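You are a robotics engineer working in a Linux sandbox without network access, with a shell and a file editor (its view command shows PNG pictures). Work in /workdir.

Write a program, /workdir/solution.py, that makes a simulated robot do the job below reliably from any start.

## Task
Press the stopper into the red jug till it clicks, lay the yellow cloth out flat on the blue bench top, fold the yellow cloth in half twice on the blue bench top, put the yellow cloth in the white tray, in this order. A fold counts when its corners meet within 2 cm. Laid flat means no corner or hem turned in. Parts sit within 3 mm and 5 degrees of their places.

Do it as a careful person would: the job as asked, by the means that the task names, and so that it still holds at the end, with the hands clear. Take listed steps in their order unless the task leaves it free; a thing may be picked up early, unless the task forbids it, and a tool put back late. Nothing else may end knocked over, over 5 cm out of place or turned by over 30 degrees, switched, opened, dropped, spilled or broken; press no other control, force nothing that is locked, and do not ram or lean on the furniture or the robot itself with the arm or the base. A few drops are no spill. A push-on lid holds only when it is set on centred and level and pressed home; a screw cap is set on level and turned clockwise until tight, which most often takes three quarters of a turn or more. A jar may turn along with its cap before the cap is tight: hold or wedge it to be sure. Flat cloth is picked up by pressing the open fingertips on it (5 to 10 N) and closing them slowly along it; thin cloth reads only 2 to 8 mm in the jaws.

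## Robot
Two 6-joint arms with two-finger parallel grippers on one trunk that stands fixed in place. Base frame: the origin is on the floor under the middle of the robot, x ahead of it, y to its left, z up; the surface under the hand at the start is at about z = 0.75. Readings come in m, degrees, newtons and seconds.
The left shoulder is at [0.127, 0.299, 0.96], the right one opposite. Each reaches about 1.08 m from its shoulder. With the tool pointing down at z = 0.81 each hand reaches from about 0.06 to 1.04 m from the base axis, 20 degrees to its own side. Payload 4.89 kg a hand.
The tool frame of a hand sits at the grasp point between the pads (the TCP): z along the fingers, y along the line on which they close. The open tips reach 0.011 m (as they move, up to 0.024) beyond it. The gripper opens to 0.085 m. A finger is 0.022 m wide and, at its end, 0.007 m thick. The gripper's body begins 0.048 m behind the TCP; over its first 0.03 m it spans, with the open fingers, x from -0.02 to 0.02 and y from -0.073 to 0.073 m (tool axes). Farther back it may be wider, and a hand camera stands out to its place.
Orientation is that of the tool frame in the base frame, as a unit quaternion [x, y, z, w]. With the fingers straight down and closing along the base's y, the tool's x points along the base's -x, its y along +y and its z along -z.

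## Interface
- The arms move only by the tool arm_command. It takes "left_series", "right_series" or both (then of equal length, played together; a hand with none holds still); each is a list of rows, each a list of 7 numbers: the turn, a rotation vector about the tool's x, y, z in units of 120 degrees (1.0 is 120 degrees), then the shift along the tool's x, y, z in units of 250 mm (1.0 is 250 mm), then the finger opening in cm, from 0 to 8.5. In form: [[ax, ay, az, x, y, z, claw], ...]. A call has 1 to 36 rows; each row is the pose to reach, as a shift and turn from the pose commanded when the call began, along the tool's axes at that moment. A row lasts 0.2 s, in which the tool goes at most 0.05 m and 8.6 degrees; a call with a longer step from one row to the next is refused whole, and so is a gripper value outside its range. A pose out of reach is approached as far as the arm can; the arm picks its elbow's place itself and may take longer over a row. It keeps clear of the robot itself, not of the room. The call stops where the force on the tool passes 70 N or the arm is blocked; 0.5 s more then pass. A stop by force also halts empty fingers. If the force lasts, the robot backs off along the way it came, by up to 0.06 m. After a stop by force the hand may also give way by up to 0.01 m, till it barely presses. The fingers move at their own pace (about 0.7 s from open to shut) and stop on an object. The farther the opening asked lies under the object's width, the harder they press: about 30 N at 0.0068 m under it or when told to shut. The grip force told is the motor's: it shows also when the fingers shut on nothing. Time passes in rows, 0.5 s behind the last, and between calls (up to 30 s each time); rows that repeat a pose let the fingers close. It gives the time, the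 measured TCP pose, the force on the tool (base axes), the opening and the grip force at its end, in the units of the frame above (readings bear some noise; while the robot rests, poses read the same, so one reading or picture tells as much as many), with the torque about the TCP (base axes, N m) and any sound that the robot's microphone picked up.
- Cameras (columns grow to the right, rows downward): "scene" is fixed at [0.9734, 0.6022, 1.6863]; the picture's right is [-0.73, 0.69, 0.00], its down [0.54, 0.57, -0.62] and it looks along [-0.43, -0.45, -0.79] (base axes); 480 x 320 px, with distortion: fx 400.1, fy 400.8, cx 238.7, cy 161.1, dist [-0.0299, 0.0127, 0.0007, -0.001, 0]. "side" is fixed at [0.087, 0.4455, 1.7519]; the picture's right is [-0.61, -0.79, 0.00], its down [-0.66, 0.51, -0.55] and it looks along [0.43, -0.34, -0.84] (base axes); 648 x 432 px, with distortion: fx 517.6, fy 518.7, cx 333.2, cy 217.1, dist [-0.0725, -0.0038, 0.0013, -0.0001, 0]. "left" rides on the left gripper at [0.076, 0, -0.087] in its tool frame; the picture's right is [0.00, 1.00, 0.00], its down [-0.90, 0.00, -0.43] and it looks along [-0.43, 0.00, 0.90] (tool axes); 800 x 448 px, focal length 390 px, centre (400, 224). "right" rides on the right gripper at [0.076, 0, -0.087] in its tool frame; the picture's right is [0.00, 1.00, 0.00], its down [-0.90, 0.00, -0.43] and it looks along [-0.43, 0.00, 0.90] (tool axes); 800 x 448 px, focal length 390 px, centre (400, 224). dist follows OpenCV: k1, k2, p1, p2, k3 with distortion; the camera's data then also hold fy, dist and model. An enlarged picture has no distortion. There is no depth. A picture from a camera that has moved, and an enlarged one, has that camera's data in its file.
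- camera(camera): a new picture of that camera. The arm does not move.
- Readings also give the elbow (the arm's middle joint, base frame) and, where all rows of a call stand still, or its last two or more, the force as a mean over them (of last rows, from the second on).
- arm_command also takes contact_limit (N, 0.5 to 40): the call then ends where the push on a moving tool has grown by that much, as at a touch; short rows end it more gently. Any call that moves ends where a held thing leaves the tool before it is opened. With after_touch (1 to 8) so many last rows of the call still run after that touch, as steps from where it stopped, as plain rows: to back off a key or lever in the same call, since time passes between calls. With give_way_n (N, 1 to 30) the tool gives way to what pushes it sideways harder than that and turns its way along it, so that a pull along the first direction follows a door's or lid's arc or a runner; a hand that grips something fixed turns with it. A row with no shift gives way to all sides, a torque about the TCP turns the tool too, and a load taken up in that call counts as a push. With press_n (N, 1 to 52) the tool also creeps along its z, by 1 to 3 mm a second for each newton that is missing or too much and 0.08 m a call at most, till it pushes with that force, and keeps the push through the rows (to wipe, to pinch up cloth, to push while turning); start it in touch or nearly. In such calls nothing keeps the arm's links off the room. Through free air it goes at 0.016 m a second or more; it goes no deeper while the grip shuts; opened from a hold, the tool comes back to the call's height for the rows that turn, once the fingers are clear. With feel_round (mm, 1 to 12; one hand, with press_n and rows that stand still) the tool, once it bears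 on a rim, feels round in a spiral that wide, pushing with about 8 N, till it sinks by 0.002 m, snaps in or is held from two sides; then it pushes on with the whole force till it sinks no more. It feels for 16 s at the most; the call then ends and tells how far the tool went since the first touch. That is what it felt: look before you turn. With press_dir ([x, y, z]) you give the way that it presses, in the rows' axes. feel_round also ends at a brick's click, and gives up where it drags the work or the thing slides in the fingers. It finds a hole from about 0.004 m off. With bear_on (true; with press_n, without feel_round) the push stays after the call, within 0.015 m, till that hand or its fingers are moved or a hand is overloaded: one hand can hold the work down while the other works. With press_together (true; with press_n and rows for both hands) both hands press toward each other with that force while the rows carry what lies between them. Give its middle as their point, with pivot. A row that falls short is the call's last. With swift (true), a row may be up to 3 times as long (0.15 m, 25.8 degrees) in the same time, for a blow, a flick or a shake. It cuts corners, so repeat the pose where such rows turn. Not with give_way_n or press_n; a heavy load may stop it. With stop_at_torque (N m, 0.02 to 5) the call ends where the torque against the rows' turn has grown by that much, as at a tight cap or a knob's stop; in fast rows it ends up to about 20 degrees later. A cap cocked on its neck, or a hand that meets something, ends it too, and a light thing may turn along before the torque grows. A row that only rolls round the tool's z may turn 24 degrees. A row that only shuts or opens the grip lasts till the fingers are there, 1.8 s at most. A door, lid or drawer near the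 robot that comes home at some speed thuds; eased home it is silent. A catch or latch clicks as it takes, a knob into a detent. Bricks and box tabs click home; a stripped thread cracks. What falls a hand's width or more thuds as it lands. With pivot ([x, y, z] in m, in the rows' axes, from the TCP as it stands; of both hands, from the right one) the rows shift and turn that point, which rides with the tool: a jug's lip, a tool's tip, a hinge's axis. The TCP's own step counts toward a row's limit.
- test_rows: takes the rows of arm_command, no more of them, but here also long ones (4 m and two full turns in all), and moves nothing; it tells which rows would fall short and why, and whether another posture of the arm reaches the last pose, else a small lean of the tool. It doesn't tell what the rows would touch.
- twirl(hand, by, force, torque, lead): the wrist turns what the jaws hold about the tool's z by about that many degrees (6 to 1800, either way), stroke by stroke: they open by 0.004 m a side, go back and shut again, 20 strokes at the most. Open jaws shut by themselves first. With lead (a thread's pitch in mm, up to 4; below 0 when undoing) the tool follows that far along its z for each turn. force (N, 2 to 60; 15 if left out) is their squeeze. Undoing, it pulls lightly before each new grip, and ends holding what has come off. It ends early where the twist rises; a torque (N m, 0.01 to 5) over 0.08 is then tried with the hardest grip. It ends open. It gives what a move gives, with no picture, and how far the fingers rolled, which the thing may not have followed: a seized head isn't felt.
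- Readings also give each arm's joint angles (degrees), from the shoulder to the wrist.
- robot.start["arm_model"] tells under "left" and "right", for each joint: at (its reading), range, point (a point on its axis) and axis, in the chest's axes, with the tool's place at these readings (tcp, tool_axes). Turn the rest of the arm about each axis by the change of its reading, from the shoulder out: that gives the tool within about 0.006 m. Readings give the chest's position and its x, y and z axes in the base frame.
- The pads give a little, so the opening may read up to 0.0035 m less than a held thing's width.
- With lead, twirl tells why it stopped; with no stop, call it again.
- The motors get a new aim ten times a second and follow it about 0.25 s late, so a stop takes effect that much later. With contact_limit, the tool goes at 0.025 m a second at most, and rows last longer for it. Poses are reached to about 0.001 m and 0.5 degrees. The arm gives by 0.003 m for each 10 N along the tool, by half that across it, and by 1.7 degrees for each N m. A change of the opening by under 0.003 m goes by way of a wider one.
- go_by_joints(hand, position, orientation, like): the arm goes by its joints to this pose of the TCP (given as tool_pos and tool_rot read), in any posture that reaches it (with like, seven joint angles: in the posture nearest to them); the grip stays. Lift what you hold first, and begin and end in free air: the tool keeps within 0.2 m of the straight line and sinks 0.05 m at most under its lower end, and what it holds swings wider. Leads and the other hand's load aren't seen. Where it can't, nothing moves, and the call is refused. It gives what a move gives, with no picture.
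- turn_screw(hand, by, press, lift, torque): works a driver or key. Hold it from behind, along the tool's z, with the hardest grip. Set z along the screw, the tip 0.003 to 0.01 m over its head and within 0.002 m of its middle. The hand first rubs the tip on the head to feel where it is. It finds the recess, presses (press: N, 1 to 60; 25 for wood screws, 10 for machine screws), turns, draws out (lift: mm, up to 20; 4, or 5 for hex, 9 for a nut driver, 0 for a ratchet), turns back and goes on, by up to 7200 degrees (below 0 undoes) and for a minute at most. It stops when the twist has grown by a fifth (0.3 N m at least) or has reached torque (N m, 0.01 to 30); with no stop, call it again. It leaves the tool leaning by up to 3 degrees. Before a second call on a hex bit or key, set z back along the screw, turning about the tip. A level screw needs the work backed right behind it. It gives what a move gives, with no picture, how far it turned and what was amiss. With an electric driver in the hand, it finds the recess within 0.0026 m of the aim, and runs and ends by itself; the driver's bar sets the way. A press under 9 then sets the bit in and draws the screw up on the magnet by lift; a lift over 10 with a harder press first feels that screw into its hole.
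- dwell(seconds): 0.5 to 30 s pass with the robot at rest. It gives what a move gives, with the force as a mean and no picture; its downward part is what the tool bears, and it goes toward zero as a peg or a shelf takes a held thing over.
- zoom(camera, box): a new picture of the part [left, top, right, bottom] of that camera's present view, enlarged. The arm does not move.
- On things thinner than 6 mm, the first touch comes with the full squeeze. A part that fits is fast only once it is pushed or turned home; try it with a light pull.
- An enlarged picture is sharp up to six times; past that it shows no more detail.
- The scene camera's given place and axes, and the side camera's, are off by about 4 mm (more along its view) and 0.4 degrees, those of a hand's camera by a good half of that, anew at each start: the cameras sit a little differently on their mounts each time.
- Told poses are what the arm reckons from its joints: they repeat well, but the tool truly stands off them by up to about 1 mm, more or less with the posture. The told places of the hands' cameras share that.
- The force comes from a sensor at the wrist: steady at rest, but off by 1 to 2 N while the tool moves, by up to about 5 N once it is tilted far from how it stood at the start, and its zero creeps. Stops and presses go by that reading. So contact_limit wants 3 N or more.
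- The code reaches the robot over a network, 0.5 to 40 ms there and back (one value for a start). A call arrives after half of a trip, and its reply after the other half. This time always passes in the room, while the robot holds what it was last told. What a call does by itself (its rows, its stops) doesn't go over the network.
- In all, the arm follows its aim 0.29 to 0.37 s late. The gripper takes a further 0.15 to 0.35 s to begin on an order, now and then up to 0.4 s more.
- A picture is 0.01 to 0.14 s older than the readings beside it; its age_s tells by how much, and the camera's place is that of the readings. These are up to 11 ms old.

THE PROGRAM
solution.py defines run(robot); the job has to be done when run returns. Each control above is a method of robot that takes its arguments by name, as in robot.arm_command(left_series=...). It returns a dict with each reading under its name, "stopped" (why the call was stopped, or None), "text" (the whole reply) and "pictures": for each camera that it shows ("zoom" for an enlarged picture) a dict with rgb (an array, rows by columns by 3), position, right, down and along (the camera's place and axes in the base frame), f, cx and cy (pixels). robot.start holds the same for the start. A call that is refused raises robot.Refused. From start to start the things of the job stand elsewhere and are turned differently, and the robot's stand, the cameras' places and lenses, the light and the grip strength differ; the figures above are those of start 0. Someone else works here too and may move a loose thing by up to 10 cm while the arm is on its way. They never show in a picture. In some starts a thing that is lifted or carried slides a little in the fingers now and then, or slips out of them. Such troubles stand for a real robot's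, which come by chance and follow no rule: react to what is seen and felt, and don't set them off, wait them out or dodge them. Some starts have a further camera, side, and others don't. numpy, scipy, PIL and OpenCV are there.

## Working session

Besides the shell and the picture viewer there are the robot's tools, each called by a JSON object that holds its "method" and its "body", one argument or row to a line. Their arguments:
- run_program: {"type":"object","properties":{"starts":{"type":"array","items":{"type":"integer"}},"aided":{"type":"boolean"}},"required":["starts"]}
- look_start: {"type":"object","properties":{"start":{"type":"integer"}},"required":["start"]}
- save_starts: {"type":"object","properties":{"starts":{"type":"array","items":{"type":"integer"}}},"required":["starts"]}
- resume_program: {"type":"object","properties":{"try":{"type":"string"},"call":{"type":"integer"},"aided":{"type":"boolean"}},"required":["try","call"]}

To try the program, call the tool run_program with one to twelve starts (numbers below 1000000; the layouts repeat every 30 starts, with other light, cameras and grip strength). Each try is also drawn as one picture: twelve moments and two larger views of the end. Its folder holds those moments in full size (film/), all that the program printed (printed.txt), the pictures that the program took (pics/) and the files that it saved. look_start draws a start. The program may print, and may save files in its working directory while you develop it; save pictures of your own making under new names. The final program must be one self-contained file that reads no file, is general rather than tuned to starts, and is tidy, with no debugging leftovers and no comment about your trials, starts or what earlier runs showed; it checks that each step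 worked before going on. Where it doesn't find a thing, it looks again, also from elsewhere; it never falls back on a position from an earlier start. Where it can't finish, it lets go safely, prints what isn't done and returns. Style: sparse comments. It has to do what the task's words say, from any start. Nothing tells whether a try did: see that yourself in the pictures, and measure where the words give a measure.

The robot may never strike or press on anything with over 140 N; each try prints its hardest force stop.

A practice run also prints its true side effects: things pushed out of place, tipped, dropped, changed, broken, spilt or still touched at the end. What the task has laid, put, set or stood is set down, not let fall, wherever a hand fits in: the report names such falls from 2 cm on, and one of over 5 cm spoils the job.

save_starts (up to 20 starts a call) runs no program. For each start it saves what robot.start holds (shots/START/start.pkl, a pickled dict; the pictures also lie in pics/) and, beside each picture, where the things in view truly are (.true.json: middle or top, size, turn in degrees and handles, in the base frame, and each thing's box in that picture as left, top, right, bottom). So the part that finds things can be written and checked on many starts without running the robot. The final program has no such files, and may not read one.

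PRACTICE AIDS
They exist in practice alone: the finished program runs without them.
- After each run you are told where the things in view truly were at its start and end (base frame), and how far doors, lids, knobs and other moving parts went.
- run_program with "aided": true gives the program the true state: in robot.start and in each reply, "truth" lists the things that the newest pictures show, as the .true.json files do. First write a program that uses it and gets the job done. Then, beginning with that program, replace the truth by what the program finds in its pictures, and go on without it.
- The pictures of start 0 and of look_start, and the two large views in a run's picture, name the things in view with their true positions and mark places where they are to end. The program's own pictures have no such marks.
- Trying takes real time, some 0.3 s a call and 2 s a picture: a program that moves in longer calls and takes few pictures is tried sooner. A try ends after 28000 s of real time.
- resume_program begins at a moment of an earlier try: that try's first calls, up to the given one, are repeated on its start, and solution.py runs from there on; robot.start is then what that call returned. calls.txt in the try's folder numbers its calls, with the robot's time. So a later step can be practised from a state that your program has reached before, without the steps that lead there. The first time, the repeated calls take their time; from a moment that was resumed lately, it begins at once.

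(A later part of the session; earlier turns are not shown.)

View /workdir/v/a.jpg

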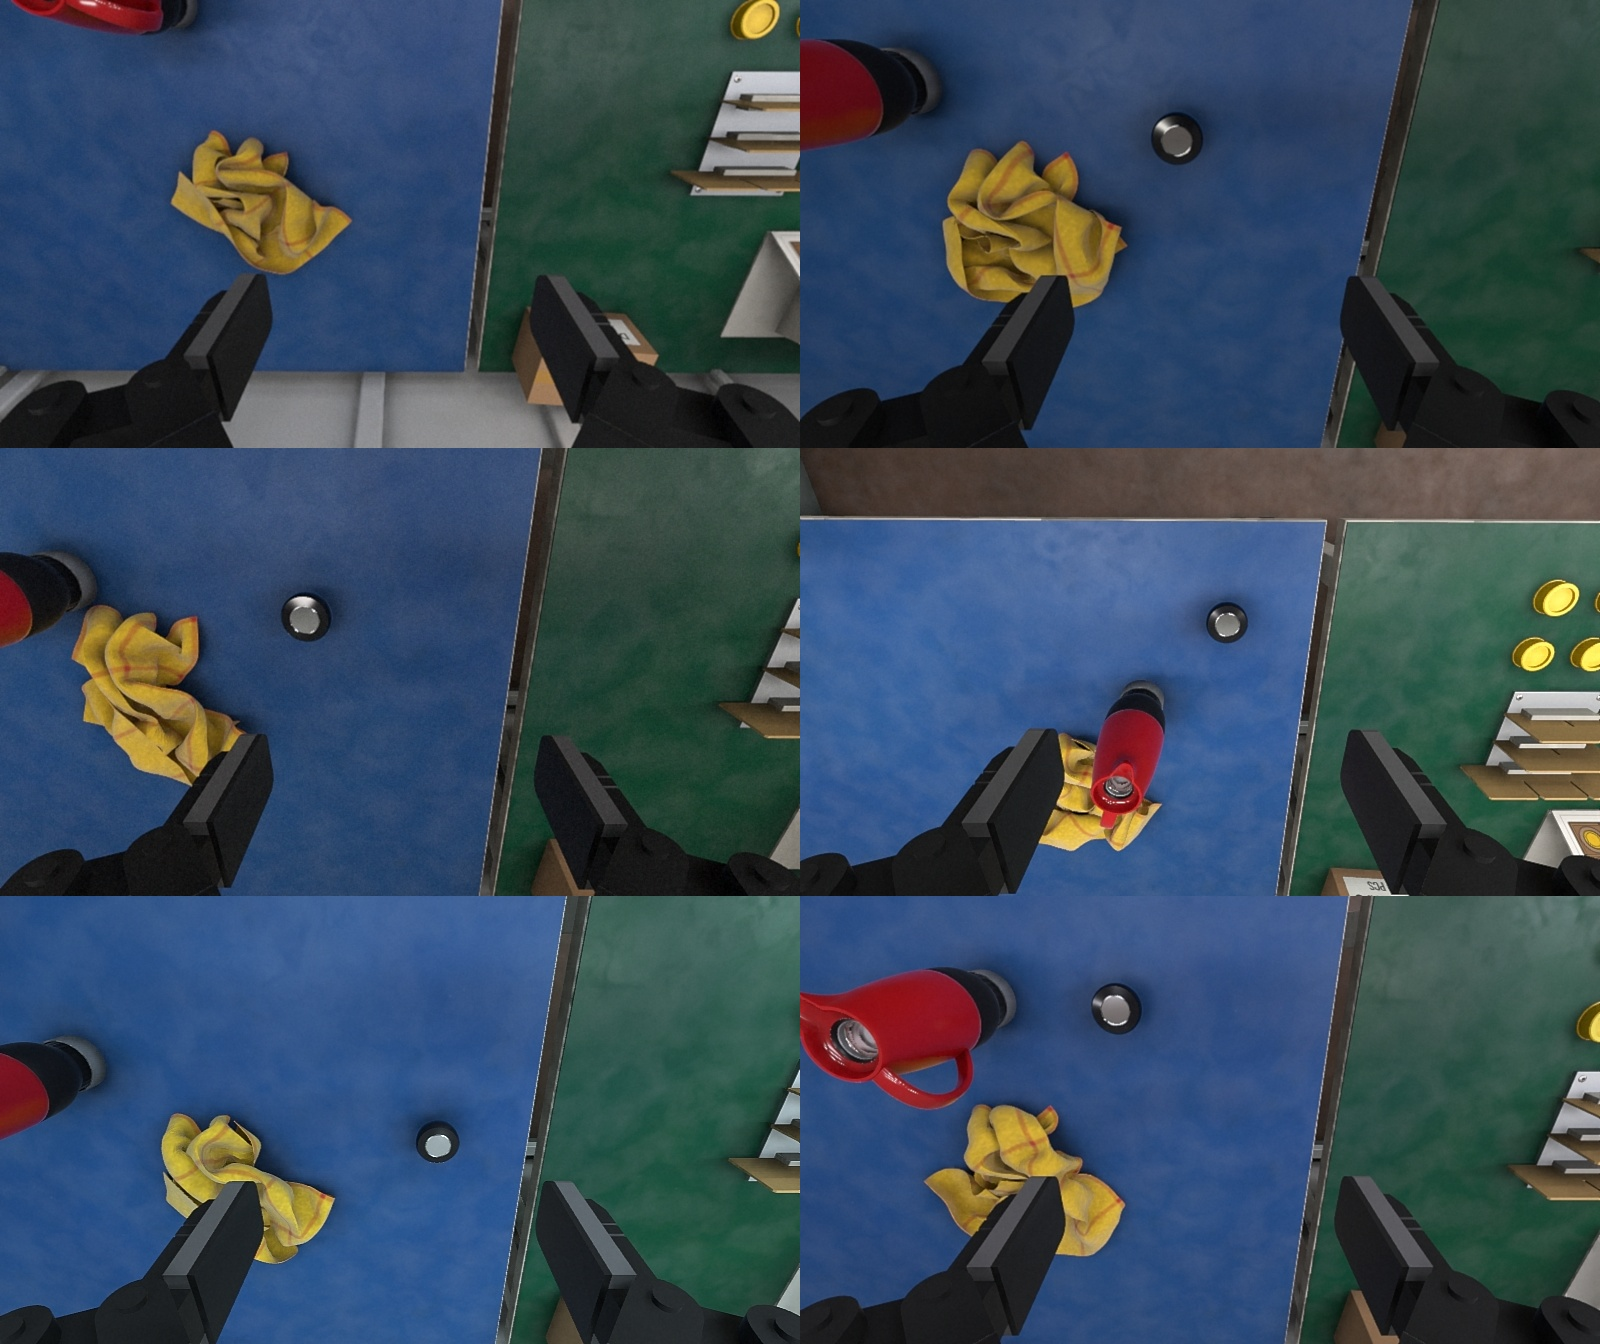

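```bash
mkdir -p /workdir/src; cd /workdir; cat > src/base.py <<'EOF'
import numpy as np
import cv2
from scipy import ndimage, optimize
from scipy.spatial.transform import Rotation, Slerp

HANDS = ("left", "right")
UP = np.array([0.0, 0.0, 1.0])


def unit(v):
    v = np.asarray(v, float)
    return v / max(np.linalg.norm(v), 1e-12)


def down(yaw=0.0, pitch=0.0, roll=0.0):
    """Fingers down; yaw 0 closes along y, pitch leans the tips ahead, roll leans them left."""
    return (Rotation.from_euler("z", yaw, degrees=True) * Rotation.from_euler("y", -pitch, degrees=True)
            * Rotation.from_euler("x", roll, degrees=True) * Rotation.from_quat([0, 1, 0, 0]))


class Cam:
    def __init__(self, pic):
        self.rgb = np.ascontiguousarray(pic["rgb"])
        self.pos = np.array(pic["position"], float)
        self.R = np.array([pic["right"], pic["down"], pic["along"]], float)
        self.K = np.array([[pic["f"], 0, pic["cx"]], [0, pic.get("fy") or pic["f"], pic["cy"]], [0, 0, 1.0]])
        dist = pic.get("dist")
        self.dist = np.zeros(5) if dist is None else np.array(dist, float)
        self.h, self.w = self.rgb.shape[:2]

    def project(self, pts):
        q = (np.asarray(pts, float) - self.pos) @ self.R.T
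        z = np.maximum(q[..., 2], 1e-6)
        x, y = np.clip(q[..., 0] / z, -2, 2), np.clip(q[..., 1] / z, -2, 2)
        k1, k2, p1, p2, k3 = self.dist
        r2 = x * x + y * y
        s = 1 + r2 * (k1 + r2 * (k2 + r2 * k3))
        xd = x * s + 2 * p1 * x * y + p2 * (r2 + 2 * x * x)
        yd = y * s + p1 * (r2 + 2 * y * y) + 2 * p2 * x * y
        return np.stack([xd * self.K[0, 0] + self.K[0, 2] - 0.5, yd * self.K[1, 1] + self.K[1, 2] - 0.5], -1)

    def rays(self, px):
        px = np.asarray(px, float)
        n = cv2.undistortPoints(px.reshape(-1, 1, 2) + 0.5, self.K, self.dist).reshape(-1, 2)
        d = np.c_[n, np.ones(len(n))] @ self.R
        return (d / np.linalg.norm(d, axis=1, keepdims=True)).reshape(px.shape[:-1] + (3,))

    def on_plane(self, px, z):
        d = self.rays(px)
        return self.pos + d * ((z - self.pos[2]) / d[..., 2])[..., None]


class Body:
    def __init__(self, robot):
        self.robot = robot
        self.now = robot.start
        self.claw = {h: 8.5 for h in HANDS}

    def pos(self, hand):
        return np.array(self.now[hand + "_tool_pos"], float)

    def rot(self, hand):
        return Rotation.from_quat(self.now[hand + "_tool_rot"])

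    def gap(self, hand):
        return float(self.now[hand + "_finger_gap"])

    def force(self, hand):
        return np.array(self.now[hand + "_contact_force"], float)

    def call(self, name, **args):
        reply = getattr(self.robot, name)(**args)
        if "left_tool_pos" in reply:
            self.now = reply
        return reply

    def look(self, camera):
        return Cam(self.call("camera", camera=camera)["pictures"][camera])

    def zoom(self, camera, box):
        return Cam(self.call("zoom", camera=camera, box=[int(round(b)) for b in box])["pictures"]["zoom"])

    def rows(self, hand, poses):
        p0, r0 = self.pos(hand), self.rot(hand).inv()
        return [[*((r0 * r).as_rotvec(degrees=True) / 120).tolist(), *(r0.apply(p - p0) / 0.25).tolist(), float(c)]
                for p, r, c in poses]

    def play(self, tracks, **options):
        """Runs equally long lists of (position, rotation, claw), one list a hand."""
        n = len(next(iter(tracks.values())))
        for i in range(0, n, 36):
            part = {h: t[i:i + 36] for h, t in tracks.items()}
            reply = self.call("arm_command", **{h + "_series": self.rows(h, t) for h, t in part.items()}, **options)
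            for h, t in part.items():
                self.claw[h] = t[-1][2]
            if reply["stopped"]:
                break
        return reply

    def plan(self, legs, step=0.04, turn=7.5):
        """Cuts legs, each {hand: (position, rotation, claw)} with None for 'as it is', into rows."""
        state = {h: (self.pos(h), self.rot(h), self.claw[h]) for h in HANDS if any(h in leg for leg in legs)}
        tracks = {h: [] for h in state}
        for leg in legs:
            goal = {}
            for h, old in state.items():
                new = tuple(leg.get(h, ())) + (None,) * 3
                p, r, c = (o if v is None else v for o, v in zip(old, new))
                goal[h] = (np.array(p, float), r, c)
            n = max(max(np.linalg.norm(goal[h][0] - state[h][0]) / leg.get("step", step),
                        np.degrees((state[h][1].inv() * goal[h][1]).magnitude()) / turn) for h in state)
            n = max(int(np.ceil(n)), leg.get("rows", 1))
            for h, (p0, r0, c0) in state.items():
                p1, r1, c1 = goal[h]
                spin = (r0.inv() * r1).as_rotvec()
                for t in np.arange(1, n + 1) / n:
                    claw = c0 + (c1 - c0) * t if leg.get("ease") else c1
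                    tracks[h].append((p0 + (p1 - p0) * t, r0 * Rotation.from_rotvec(spin * t), claw))
            state = goal
        return tracks

    def go(self, *legs, step=0.04, turn=7.5, **options):
        return self.play(self.plan(legs, step, turn), **options)

    def move(self, hand, p=None, r=None, claw=None, rows=1, **options):
        return self.go({hand: (p, r, claw), "rows": rows}, **options)
EOF
cat > src/dbg.py <<'EOF'

import time as _time, pickle as _pickle
_T0 = _time.time()
def truth(reply, name):
    t = reply.get("truth")
    if isinstance(t, dict): t = t.get("things", t)
    for x in t or []:
        if x["name"] == name: return x
def save(name, cam):
    _pickle.dump(dict(rgb=cam.rgb, position=cam.pos, right=cam.R[0], down=cam.R[1], along=cam.R[2], f=cam.K[0,0], fy=cam.K[1,1], cx=cam.K[0,2], cy=cam.K[1,2], dist=cam.dist), open(name + ".pkl", "wb"))
def show(b, tag, hand):
    n = b.now
    print(f"[{n['time']:.1f} {_time.time()-_T0:.0f}s] {tag} {hand} p={np.round(b.pos(hand),4)} f={b.force(hand)} gap={b.gap(hand)} grip={n[hand+'_gripper_force']} stop={n['stopped']}", {k: v for k, v in n.items() if 'sound' in k or 'heard' in k})
EOF
cat > src/e1.py <<'EOF'

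def run(robot):
    b = Body(robot)
    print(robot.start["truth"])
    jug = truth(robot.start, "small red jug"); st = truth(robot.start, "small black stopper"); cl = truth(robot.start, "yellow cloth")
    j = np.array(jug["centre"]); s = np.array(st["centre"])
    r = b.move("left", [s[0]+0.076, s[1], 0.86], down(0, -25))
    print(r["text"]); print(list(r), list(r["pictures"])); show(b, "a", "left")
    c = b.look("left"); save("st0", c); show(b, "a", "left")
    b.move("left", [s[0]-0.10, s[1], 0.83], down(0, 40))
    c = b.look("left"); save("st1", c)
    b.move("left", [s[0], s[1], 1.03], down(0, -25))
    b.move("left", [j[0]+0.03, j[1], 1.0], down(0, -25))
    c = b.look("left"); save("jug0", c)
    z = b.zoom("left", [300, 124, 500, 324]); save("jugz", z); print(z.rgb.shape); show(b, "a", "left")
    for cam in ("scene", "side"):
        c = b.look(cam)
        for nm, p in (("j", j), ("s", s)):
            u = c.project(p); w = 55 if nm == "j" else 30
            z = b.zoom(cam, [u[0]-w, u[1]-w, u[0]+w, u[1]+w]); save(cam+nm, z); print(z.rgb.shape)
    k = np.array(cl["centre"])
    b.move("left", [k[0]+0.02, k[1], 1.0], down(0, -25))
    c = b.look("left"); save("cl0", c)
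    z = b.zoom("left", [250, 74, 550, 374]); save("clz", z); print(z.rgb.shape); show(b, "a", "left")
    print(b.now.get("truth"))
EOF
cat src/base.py src/dbg.py src/e1.py > solution.py
```

```text
(no output)
```

{"method": "run_program", "body": {
  "starts": [0],
  "aided": true
}}

```text
start 0: the program ran to its end; ended at 11 s after 17 calls; force stops 0; side effects: none; picture: runs/003_start0/film.png
truly, at the start (base frame, m): small red jug middle [0.506, 0.297, 0.842], turned -24.0 degrees; small black stopper middle [0.536, 0.52, 0.77], turned 71.0 degrees; yellow cloth middle [0.77, 0.302, 0.77], its own corners [[0.662, 0.349, 0.751], [0.74, 0.239, 0.751], [0.785, 0.164, 0.751], [0.836, 0.409, 0.753]], 33% lying open; blue bench top top [0.725, 0.03, 0.75], turned -90.0 degrees; tray top [0.595, -0.29, 0.754], turned -90.0 degrees; white tray middle [0.595, -0.29, 0.766], turned -90.0 degrees
truly, at the end (base frame, m): small red jug middle [0.506, 0.297, 0.842], turned -24.0 degrees; small black stopper middle [0.536, 0.52, 0.77], turned 71.0 degrees; yellow cloth middle [0.77, 0.302, 0.77], its own corners [[0.662, 0.349, 0.751], [0.74, 0.239, 0.751], [0.785, 0.164, 0.751], [0.836, 0.409, 0.753]], 33% lying open; blue bench top top [0.725, 0.03, 0.75], turned -90.0 degrees; tray top [0.595, -0.29, 0.754], turned -90.0 degrees; white tray middle [0.595, -0.29, 0.766], turned -90.0 degrees
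rque: [-0.03, -0.07, 0.0]
left_finger_gap: 0.0852
left_gripper_force: 0.3
left_joint angles: [-20.5, 31.5, 0.0, 89.8, 97.5, 98.3, -18.6]
left_elbow: [0.2699, 0.4911, 1.322]
right_tool_pos: [0.5561, -0.0667, 1.0551]
right_tool_rot: [0.0, 1.0, 0.0, 0.0]
right_contact_force: [-0.4, 0.2, 0.1]
right_torque: [0.0, -0.07, -0.02]
right_finger_gap: 0.0852
right_gripper_force: 0.1
right_joint angles: [22.7, 14.9, 0.0, 86.0, 100.9, 90.0, 22.7]
right_elbow: [0.1579, -0.3712, 1.3709]
left joints allow a turn about the tool's z of: [150.0, -190.0]
chest position: [-0.0001, 0.0, 0.96]
chest axes: [[1.0, -0.0001, 0.0], [0.0001, 1.0, -0.0001], [0.0, 0.0001, 1.0]]
['stopped', 'text', 'time', 'left_tool_pos', 'left_tool_rot', 'left_contact_force', 'left_torque', 'left_finger_gap', 'left_gripper_force', 'left_joint angles', 'left_elbow', 'right_tool_pos', 'right_tool_rot', 'right_contact_force', 'right_torque', 'right_finger_gap', 'right_gripper_force', 'right_joint angles', 'right_elbow', "left joints allow a turn about the tool's z of", 'chest position', 'chest axes', 'truth', 'pictures'] []
[2.1 1s] a left p=[0.6121 0.5205 0.8597] f=[-0.3  0.3  0.4] gap=0.0852 grip=0.3 stop=None {}
[2.1 2s] a left p=[0.6121 0.5205 0.8597] f=[-0.3  0.3  0.4] gap=0.0852 grip=0.3 stop=None {}
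(448, 800, 3)
[8.8 8s] a left p=[0.536  0.2965 1.0001] f=[-0.3  0.1  0.3] gap=0.0852 grip=0.1 stop=None {}
(320, 480, 3)
(320, 480, 3)
(436, 648, 3)
(436, 648, 3)
(448, 800, 3)
[11.0 13s] a left p=[0.7906 0.303  0.9999] f=[-0.9  0.7  1. ] gap=0.0852 grip=0.0 stop=None {}
[{'name': 'small red jug', 'centre': [0.506, 0.297, 0.842], 'size': [0.101, 0.072, 0.184], 'yaw': -24.0, 'tilt': 0, 'foot_top_z': [0.75, 0.934], 'handles': [[0.463, 0.316, 0.894]]}, {'name': 'small black stopper', 'centre': [0.536, 0.52, 0.77], 'size': [0.048, 0.048, 0.041], 'yaw': 71.0, 'tilt': 0, 'foot_top_z': [0.75, 0.791]}, {'name': 'yellow cloth', 'centre': [0.77, 0.302, 0.77], 'corners': [[0.878, 0.22, 0.761], [0.836, 0.409, 0.753], [0.662, 0.349, 0.751], [0.785, 0.164, 0.751]], 'top_z': 0.81, 'own_corners': [[0.662, 0.349, 0.751], [0.74, 0.239, 0.751], [0.785, 0.164, 0.751], [0.836, 0.409, 0.753]], 'lies_open': 0.33}, {'name': 'blue bench top', 'top': [0.725, 0.03, 0.75], 'size': [1.21, 0.69], 'yaw': -90.0}, {'name': 'tray', 'top': [0.595, -0.29, 0.754], 'size': [0.224, 0.224], 'yaw': -90.0}, {'name': 'white tray', 'centre': [0.595, -0.29, 0.766], 'size': [0.23, 0.23, 0.032], 'yaw': -90.0, 'tilt': 0, 'foot_top_z': [0.75, 0.782]}]
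```

```bash
cd /workdir; ls -R runs/003_start0; cat runs/003_start0/calls.txt | cut -c1-200 | head -20; cat > lib.py <<'EOF'
import pickle, cv2, numpy as np, glob, json, os, sys
sys.path.insert(0,'/workdir/src')
from base import *
def load(p): return Cam(pickle.load(open(p,'rb')))
def mont(ims, cols, out='v/a.jpg', w=None, labels=None):
    ims=[i if i.ndim==3 else np.dstack([i]*3) for i in ims]
    if w: ims=[cv2.resize(i,(w,int(i.shape[0]*w/i.shape[1])),interpolation=cv2.INTER_AREA if i.shape[1]>w else cv2.INTER_CUBIC) for i in ims]
    H=max(i.shape[0] for i in ims); W=max(i.shape[1] for i in ims)
    rows=(len(ims)+cols-1)//cols
    M=np.zeros((rows*H,cols*W,3),np.uint8)
    for k,i in enumerate(ims):
        i=np.ascontiguousarray(i).copy()
        if labels: cv2.putText(i,str(labels[k]),(4,16),0,0.5,(255,255,255),1,cv2.LINE_AA)
        M[k//cols*H:k//cols*H+i.shape[0],k%cols*W:k%cols*W+i.shape[1]]=i
    cv2.imwrite(out,M[:,:,::-1],[cv2.IMWRITE_JPEG_QUALITY,90])
EOF
python3 -c "
from lib import *
d='runs/003_start0/'
import glob
fs=[glob.glob(d+'**/'+n+'.pkl',recursive=True)[0] for n in 'st0 st1 jug0 jugz sidej sides cl0 clz'.split()]
mont([load(f).rgb for f in fs],2)
"
```

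```text
runs/003_start0:
calls.txt
cl0.pkl
clz.pkl
film
film.png
jug0.pkl
jugz.pkl
pics
printed.txt
scenej.pkl
scenes.pkl
sidej.pkl
sides.pkl
solution.py
st0.pkl
st1.pkl

runs/003_start0/film:
00_0s.png
01_0s.png
02_7s.png
03_7s.png
04_7s.png
05_7s.png
06_9s.png
07_9s.png
08_9s.png
09_9s.png
10_11s.png
11_11s.png

runs/003_start0/pics:
000_left.json
000_left.png
000_right.json
000_right.png
000_scene.json
000_scene.png
000_side.json
000_side.png
002_left.json
002_left.png
004_left.json
004_left.png
008_left.json
008_left.png
009_zoom.json
009_zoom.png
010_scene.json
010_scene.png
011_zoom.json
011_zoom.png
012_zoom.json
012_zoom.png
013_side.json
013_side.png
014_zoom.json
014_zoom.png
015_zoom.json
015_zoom.png
017_left.json
017_left.png
018_zoom.json
018_zoom.png
1 2.1 s arm_command
2 2.1 s camera
3 4.5 s arm_command
4 4.5 s camera
5 7.0 s arm_command
6 8.8 s arm_command
7 8.8 s camera
8 8.8 s zoom
9 8.9 s camera
10 8.9 s zoom
11 8.9 s zoom
12 8.9 s camera
13 8.9 s zoom
14 8.9 s zoom
15 11.0 s arm_command
16 11.0 s camera
17 11.0 s zoom
```

View /workdir/v/a.jpg

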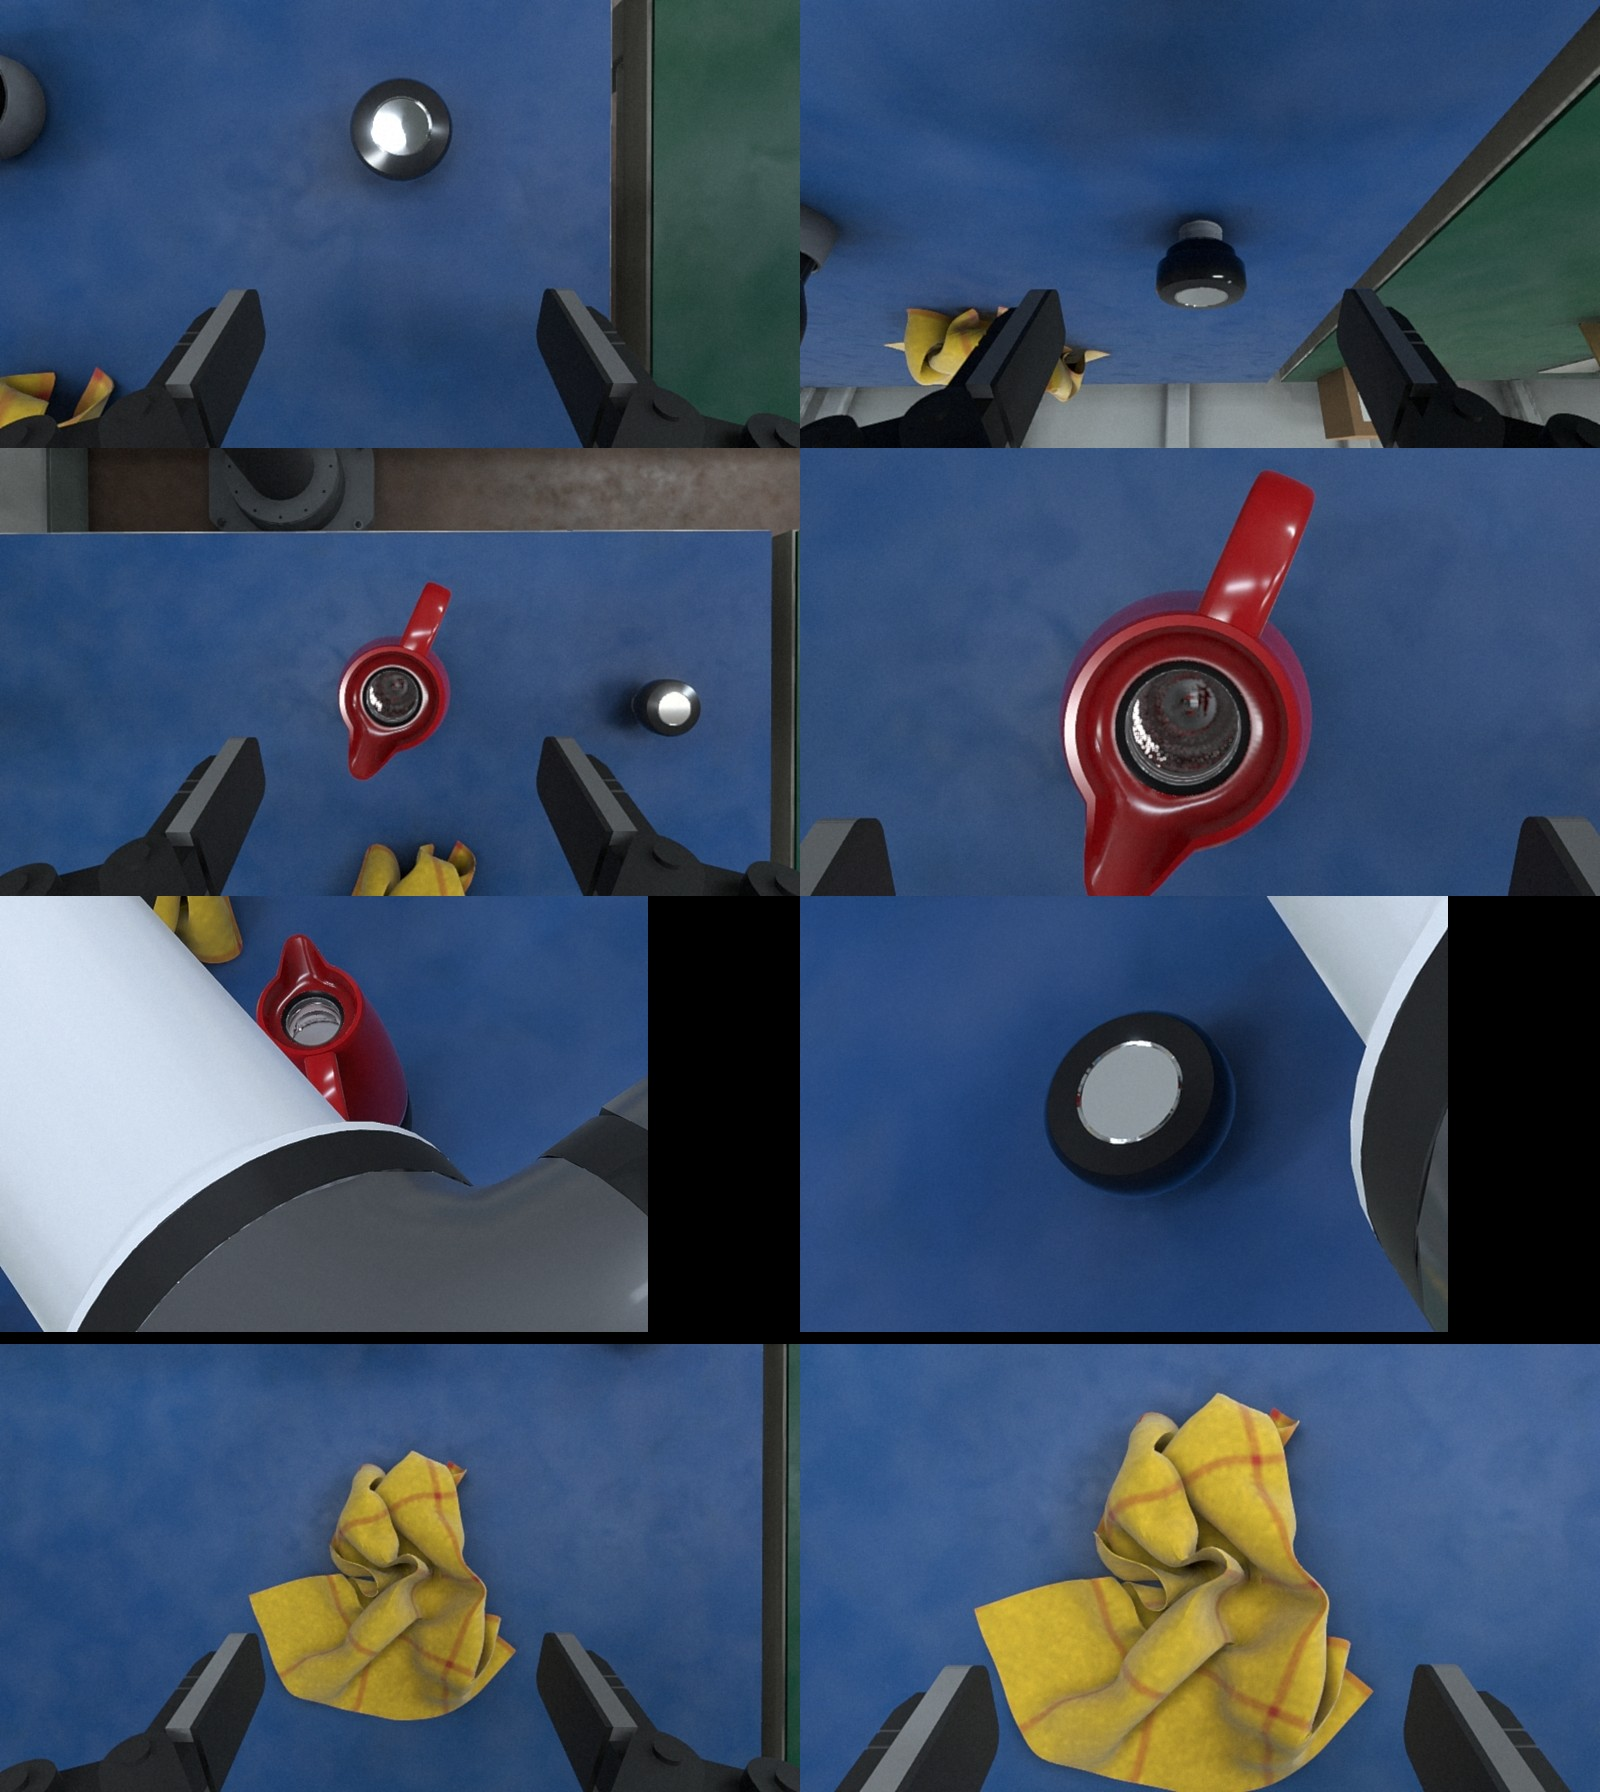

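```bash
cd /workdir; python3 -c "
from lib import *
d='runs/003_start0/'
z=load(d+'jugz.pkl'); s=load(d+'sidej.pkl'); sc=load(d+'scenej.pkl')
def tri(cs,ps):
    A=np.zeros((3,3));b=np.zeros(3)
    for c,p in zip(cs,ps):
        r=c.rays(np.array(p,float)); M=np.eye(3)-np.outer(r,r); A+=M;b+=M@c.pos
    return np.linalg.solve(A,b)
p=tri([z,s],[(382,279),(313,122)]); print(p)
for zz in (0.91,0.915,0.92,0.93): print(zz,z.on_plane(np.array([[315,279],[449,279],[263,275],[499,275],[326,279],[441,279.]]),zz))
c=load(d+'st1.pkl')
for px in [(358,272),(446,272),(367,245),(437,245),(379,229),(423,229),(375,296),(428,296)]:
    r=c.rays(np.array(px,float)); t=(0.536-c.pos[0])/r[0]; print(px,c.pos+t*r)
mont([cv2.resize(c.rgb[200:330,330:480],None,fx=4,fy=4,interpolation=cv2.INTER_CUBIC),sc.rgb,load(d+'scenes.pkl').rgb],3)
"
```

```text
[0.51766199 0.28898299 0.91510494]
0.91 [[0.5189641  0.27591591 0.91      ]
 [0.51897985 0.30678752 0.91      ]
 [0.51803548 0.26392753 0.91      ]
 [0.5180642  0.31829672 0.91      ]
 [0.5189654  0.27845157 0.91      ]
 [0.51897891 0.30494551 0.91      ]]
0.915 [[0.51860181 0.27642049 0.915     ]
 [0.51861716 0.30652415 0.915     ]
 [0.51769629 0.26473032 0.915     ]
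 [0.51772429 0.31774705 0.915     ]
 [0.51860307 0.27889308 0.915     ]
 [0.51861625 0.30472796 0.915     ]]
0.92 [[0.51823952 0.27692507 0.92      ]
 [0.51825448 0.30626078 0.92      ]
 [0.51735709 0.26553312 0.92      ]
 [0.51738439 0.31719739 0.92      ]
 [0.51824075 0.27933458 0.92      ]
 [0.51825359 0.30451041 0.92      ]]
0.93 [[0.51751494 0.27793423 0.93      ]
 [0.51752911 0.30573404 0.93      ]
 [0.51667871 0.26713872 0.93      ]
 [0.51670458 0.31609805 0.93      ]
 [0.5175161  0.28021759 0.93      ]
 [0.51752827 0.30407531 0.93      ]]
(358, 272) [0.536      0.49692783 0.77834492]
(446, 272) [0.536      0.54442954 0.7786557 ]
(367, 245) [0.536      0.50118246 0.7619181 ]
(437, 245) [0.536      0.54048791 0.76217859]
(379, 229) [0.536      0.50770449 0.75157079]
(423, 229) [0.536      0.53301427 0.75173988]
(375, 296) [0.536      0.506462   0.79200034]
(428, 296) [0.536      0.53412031 0.79217936]
```

View /workdir/v/a.jpg

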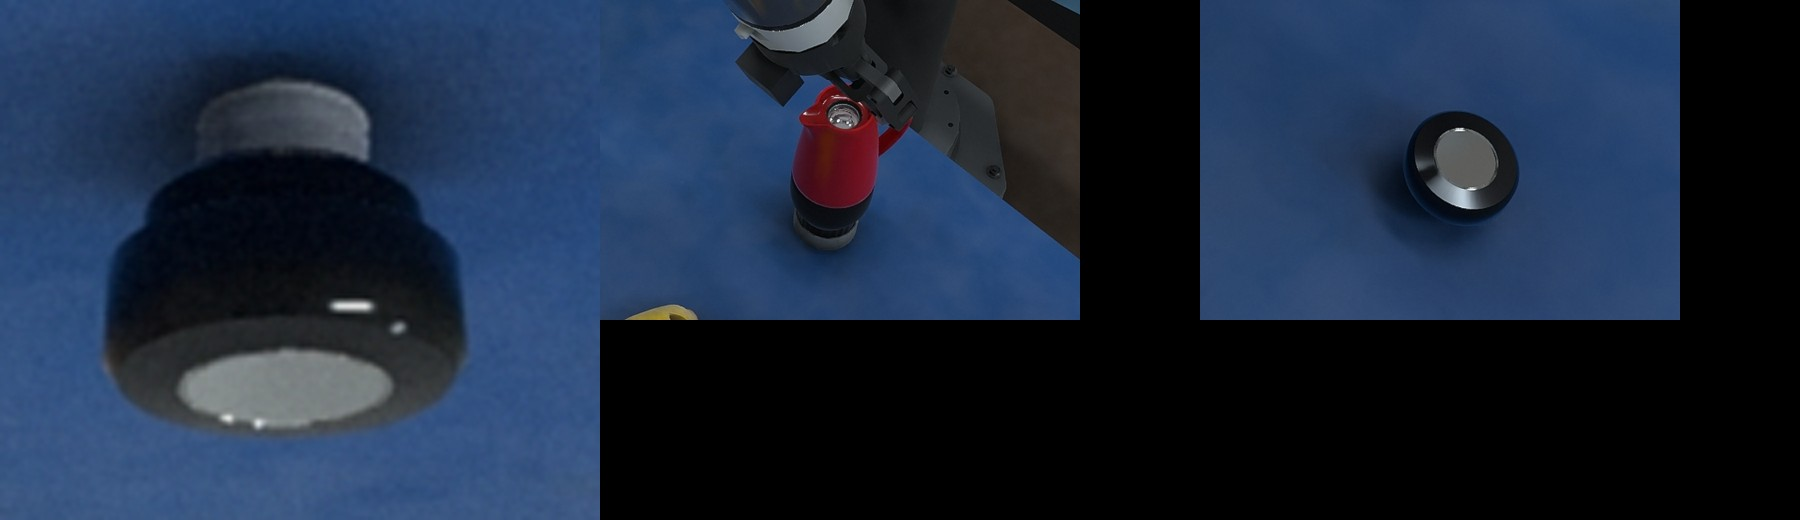

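```bash
cd /workdir; cat > src/e1.py <<'EOF'

def run(robot):
    b = Body(robot)
    H = "left"
    s = np.array([0.536, 0.520]); j = np.array([0.5186, 0.2912])
    b.move(H, [*s, 0.86], down(0), 7.0)
    b.move(H, [*s, 0.793]); save("pre", b.look(H))
    b.move(H, claw=4.0, rows=3); show(b, "grip", H); save("g", b.look(H))
    b.go({H: ([*s, 1.0],)}, {H: ([*j, 1.0],)}); show(b, "over", H); save("o", b.look(H))
    b.move(H, [*j, 0.98]); show(b, "over", H)
    r = b.move(H, [*j, 0.93], step=0.003, contact_limit=5); show(b, "touch", H); print(r["text"][:300]); print(truth(r, "small black stopper"))
    save("t", b.look(H))
    for f in (10, 20, 30, 40):
        r = b.move(H, rows=5, press_n=f); show(b, "press", H); print([l for l in r["text"].split("\n") if not l.startswith(("left_", "right_", "chest"))])
    save("p", b.look(H)); print(truth(b.now, "small black stopper"))
    b.move(H, claw=7.0, rows=2); show(b, "open", H)
    b.move(H, [j[0]+0.03, j[1], 1.02], down(0, -25)); save("after", b.look(H))
    print(truth(b.now, "small black stopper"))
    k = np.array([0.77, 0.29])
    b.go({H: ([*k, 1.02], down(0), 6.0)}, {H: ([*k, 0.84],)})
    r = b.move(H, [*k, 0.76], step=0.005, contact_limit=5); show(b, "cl touch", H)
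    b.move(H, claw=0, rows=3); show(b, "cl grip", H); save("cg", b.look(H))
    b.move(H, [*k, 1.15]); show(b, "cl lift", H)
    b.move(H, [0.77, 0.05, 1.15], step=0.02); show(b, "cl lift", H)
    save("s1", b.look("scene")); print(truth(b.now, "yellow cloth"))
    b.move("right", [0.77, -0.25, 0.95], down(90, 70)); show(b, "r", "right")
    save("r1", b.look("right")); print(truth(b.now, "yellow cloth"))
EOF
cat src/base.py src/dbg.py src/e1.py > solution.py
```

```text
(no output)
```

{"method": "run_program", "body": {
  "starts": [0],
  "aided": true
}}

```text
start 0: the program ran to its end; ended at 42 s after 27 calls; force stops 0; side effects: pc cloth is still touched; picture: runs/004_start0/film.png
truly, at the start (base frame, m): small red jug middle [0.506, 0.297, 0.842], turned -24.0 degrees; small black stopper middle [0.536, 0.52, 0.77], turned 71.0 degrees; yellow cloth middle [0.77, 0.302, 0.77], its own corners [[0.662, 0.349, 0.751], [0.74, 0.239, 0.751], [0.785, 0.164, 0.751], [0.836, 0.409, 0.753]], 33% lying open; blue bench top top [0.725, 0.03, 0.75], turned -90.0 degrees; tray top [0.595, -0.29, 0.754], turned -90.0 degrees; white tray middle [0.595, -0.29, 0.766], turned -90.0 degrees
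truly, at the end (base frame, m): small red jug middle [0.506, 0.297, 0.842], turned -24.0 degrees; small black stopper middle [0.517, 0.292, 0.932], turned 77.0 degrees; yellow cloth middle [0.766, 0.041, 1.066], its own corners [[0.664, 0.046, 0.951], [0.791, 0.026, 1.031], [0.79, 0.05, 1.022], [0.83, 0.026, 0.927]], 15% lying open; blue bench top top [0.725, 0.03, 0.75], turned -90.0 degrees; tray top [0.595, -0.29, 0.754], turned -90.0 degrees; white tray middle [0.595, -0.29, 0.766], turned -90.0 degrees; box of wipes middle [1.005, -0.45, 0.785], turned -86.0 degrees
3, 0.954]}
[13.9 13s] press left p=[0.5188 0.2918 0.9557] f=[-1.1  0.9  7.6] gap=0.0476 grip=28.0 stop=None {}
['time: 13.9', "left joints allow a turn about the tool's z of: [170.0, -170.0]"]
[15.6 15s] press left p=[0.5193 0.2919 0.9556] f=[-3.3  1.2 19.4] gap=0.0476 grip=28.2 stop=None {}
['time: 15.6', "left joints allow a turn about the tool's z of: [170.0, -170.0]"]
[17.2 17s] press left p=[0.5199 0.2915 0.9554] f=[-4.5  1.8 30.9] gap=0.0476 grip=28.8 stop=None {}
['time: 17.2', "left joints allow a turn about the tool's z of: [170.0, -170.0]"]
[18.9 19s] press left p=[0.5195 0.2915 0.9553] f=[-4.9  2.  39.8] gap=0.0476 grip=28.4 stop=None {}
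['time: 18.9', "left joints allow a turn about the tool's z of: [170.0, -170.0]"]
{'name': 'small black stopper', 'centre': [0.52, 0.291, 0.933], 'size': [0.048, 0.048, 0.041], 'yaw': 75.0, 'tilt': 0, 'foot_top_z': [0.912, 0.954]}
[21.5 21s] open left p=[0.5198 0.2924 0.9555] f=[-0.4  0.6  0. ] gap=0.07 grip=0.1 stop=None {}
{'name': 'small black stopper', 'centre': [0.517, 0.292, 0.932], 'size': [0.048, 0.048, 0.041], 'yaw': 77.0, 'tilt': 0, 'foot_top_z': [0.911, 0.952]}
[29.6 31s] cl touch left p=[0.7706 0.2898 0.7713] f=[-0.2  1.1  2.6] gap=0.06 grip=0.4 stop=stopped in row 16 (left hand): the force on the tool changed by as much as was asked; the commanded pose now lies on the row's line, as far along as the tool got {}
[33.1 41s] cl grip left p=[0.7708 0.2902 0.7763] f=[-1.3  0.8 12.1] gap=0.0036 grip=29.9 stop=None {}
[35.8 51s] cl lift left p=[0.7707 0.2885 1.1445] f=[-0.2  0.7 -1.2] gap=0.0032 grip=29.8 stop=None {}
[38.8 59s] cl lift left p=[0.7726 0.0499 1.1491] f=[-0.3  0.9 -0.5] gap=0.0032 grip=29.6 stop=None {}
{'name': 'yellow cloth', 'centre': [0.766, 0.041, 1.066], 'corners': [[0.853, 0.082, 0.957], [0.743, 0.089, 0.968], [0.662, 0.035, 0.952], [0.786, -0.036, 1.051]], 'top_z': 1.174, 'own_corners': [[0.662, 0.035, 0.952], [0.791, 0.027, 1.031], [0.789, 0.051, 1.021], [0.834, 0.028, 0.926]], 'lies_open': 0.15}
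[42.3 71s] r right p=[ 0.7433 -0.2249  0.9615] f=[ 2.6 -1.2  0.2] gap=0.0852 grip=0.0 stop=stopped in row 15 (right hand): the arm was blocked; the commanded pose is now the measured one {}
{'name': 'yellow cloth', 'centre': [0.766, 0.041, 1.066], 'corners': [[0.851, 0.081, 0.957], [0.744, 0.089, 0.968], [0.664, 0.046, 0.951], [0.778, -0.042, 1.065]], 'top_z': 1.174, 'own_corners': [[0.664, 0.046, 0.951], [0.791, 0.026, 1.031], [0.79, 0.05, 1.022], [0.83, 0.026, 0.927]], 'lies_open': 0.15}
```

```bash
cd /workdir; d=runs/004_start0; head -c 2500 $d/printed.txt; cat $d/calls.txt | tr '\n' ';'; python3 -c "
from lib import *
d='$d/'
fs=[d+n+'.pkl' for n in 'pre g o t p after cg s1 r1'.split()]
mont([load(f).rgb for f in fs],3,w=640)
"
```

```text
[5.5 4s] grip left p=[0.5357 0.5196 0.793 ] f=[-0.2  0.8  0. ] gap=0.0476 grip=29.2 stop=None {}
[8.6 7s] over left p=[0.5178 0.2911 0.9998] f=[-0.8  0.9 -0.1] gap=0.0476 grip=28.4 stop=None {}
[9.5 8s] over left p=[0.5192 0.2916 0.98  ] f=[-0.7  0.5  0. ] gap=0.0476 grip=28.1 stop=None {}
[12.2 11s] touch left p=[0.519  0.2919 0.9558] f=[-0.8  0.9  2.1] gap=0.0476 grip=28.5 stop=stopped in row 11 (left hand): the force on the tool changed by as much as was asked; the commanded pose now lies on the row's line, as far along as the tool got {}
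time: 12.2
left_tool_pos: [0.519, 0.2919, 0.9558]
left_tool_rot: [0.0, 1.0, 0.0, -0.001]
left_contact_force: [-0.8, 0.9, 2.1]
left_torque: [-0.05, -0.03, 0.0]
left_finger_gap: 0.0476
left_gripper_force: 28.5
left_joint angles: [-0.7, 1.8, 0.0, 116.7, 118.4, 90.0, -0.7]
left_elbow: [0.073, 0.413, 1.3
{'name': 'small black stopper', 'centre': [0.52, 0.292, 0.933], 'size': [0.048, 0.048, 0.041], 'yaw': 75.0, 'tilt': 0, 'foot_top_z': [0.913, 0.954]}
[13.9 13s] press left p=[0.5188 0.2918 0.9557] f=[-1.1  0.9  7.6] gap=0.0476 grip=28.0 stop=None {}
['time: 13.9', "left joints allow a turn about the tool's z of: [170.0, -170.0]"]
[15.6 15s] press left p=[0.5193 0.2919 0.9556] f=[-3.3  1.2 19.4] gap=0.0476 grip=28.2 stop=None {}
['time: 15.6', "left joints allow a turn about the tool's z of: [170.0, -170.0]"]
[17.2 17s] press left p=[0.5199 0.2915 0.9554] f=[-4.5  1.8 30.9] gap=0.0476 grip=28.8 stop=None {}
['time: 17.2', "left joints allow a turn about the tool's z of: [170.0, -170.0]"]
[18.9 19s] press left p=[0.5195 0.2915 0.9553] f=[-4.9  2.  39.8] gap=0.0476 grip=28.4 stop=None {}
['time: 18.9', "left joints allow a turn about the tool's z of: [170.0, -170.0]"]
{'name': 'small black stopper', 'centre': [0.52, 0.291, 0.933], 'size': [0.048, 0.048, 0.041], 'yaw': 75.0, 'tilt': 0, 'foot_top_z': [0.912, 0.954]}
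[21.5 21s] open left p=[0.5198 0.2924 0.9555] f=[-0.4  0.6  0. ] gap=0.07 grip=0.1 stop=None {}
{'name': 'small black stopper', 'centre': [0.517, 0.292, 0.932], 'size': [0.048, 0.048, 0.041], 'yaw': 77.0, 'tilt': 0, 'foot_top_z': [0.911, 0.952]}
[29.6 31s] cl touch left p=[0.7706 0.2898 0.7713] f=[-0.2  1.1  2.6] gap=0.06 grip=0.4 stop=stopped in row 16 (left hand): the force on the tool changed by as much as was asked; the commanded pose now lies on the row's line, as far along as the tool got {}
[33.1 41s] cl grip left p=[0.7708 0.2902 0.7763] f=[-1.3  0.8 12.1] gap=0.0036 grip=29.9 stop=None {}
[35.8 51s] cl lift l1 1.9 s arm_command;2 3.0 s arm_command;3 3.0 s camera;4 5.5 s arm_command;5 5.5 s camera;6 8.6 s arm_command;7 8.6 s camera;8 9.5 s arm_command;9 12.2 s arm_command;10 12.2 s camera;11 13.9 s arm_command;12 15.6 s arm_command;13 17.2 s arm_command;14 18.9 s arm_command;15 18.9 s camera;16 21.5 s arm_command;17 23.0 s arm_command;18 23.0 s camera;19 25.9 s arm_command;20 29.6 s arm_command;21 33.1 s arm_command;22 33.1 s camera;23 35.8 s arm_command;24 38.8 s arm_command;25 38.8 s camera;26 42.3 s arm_command;27 42.3 s camera;
```

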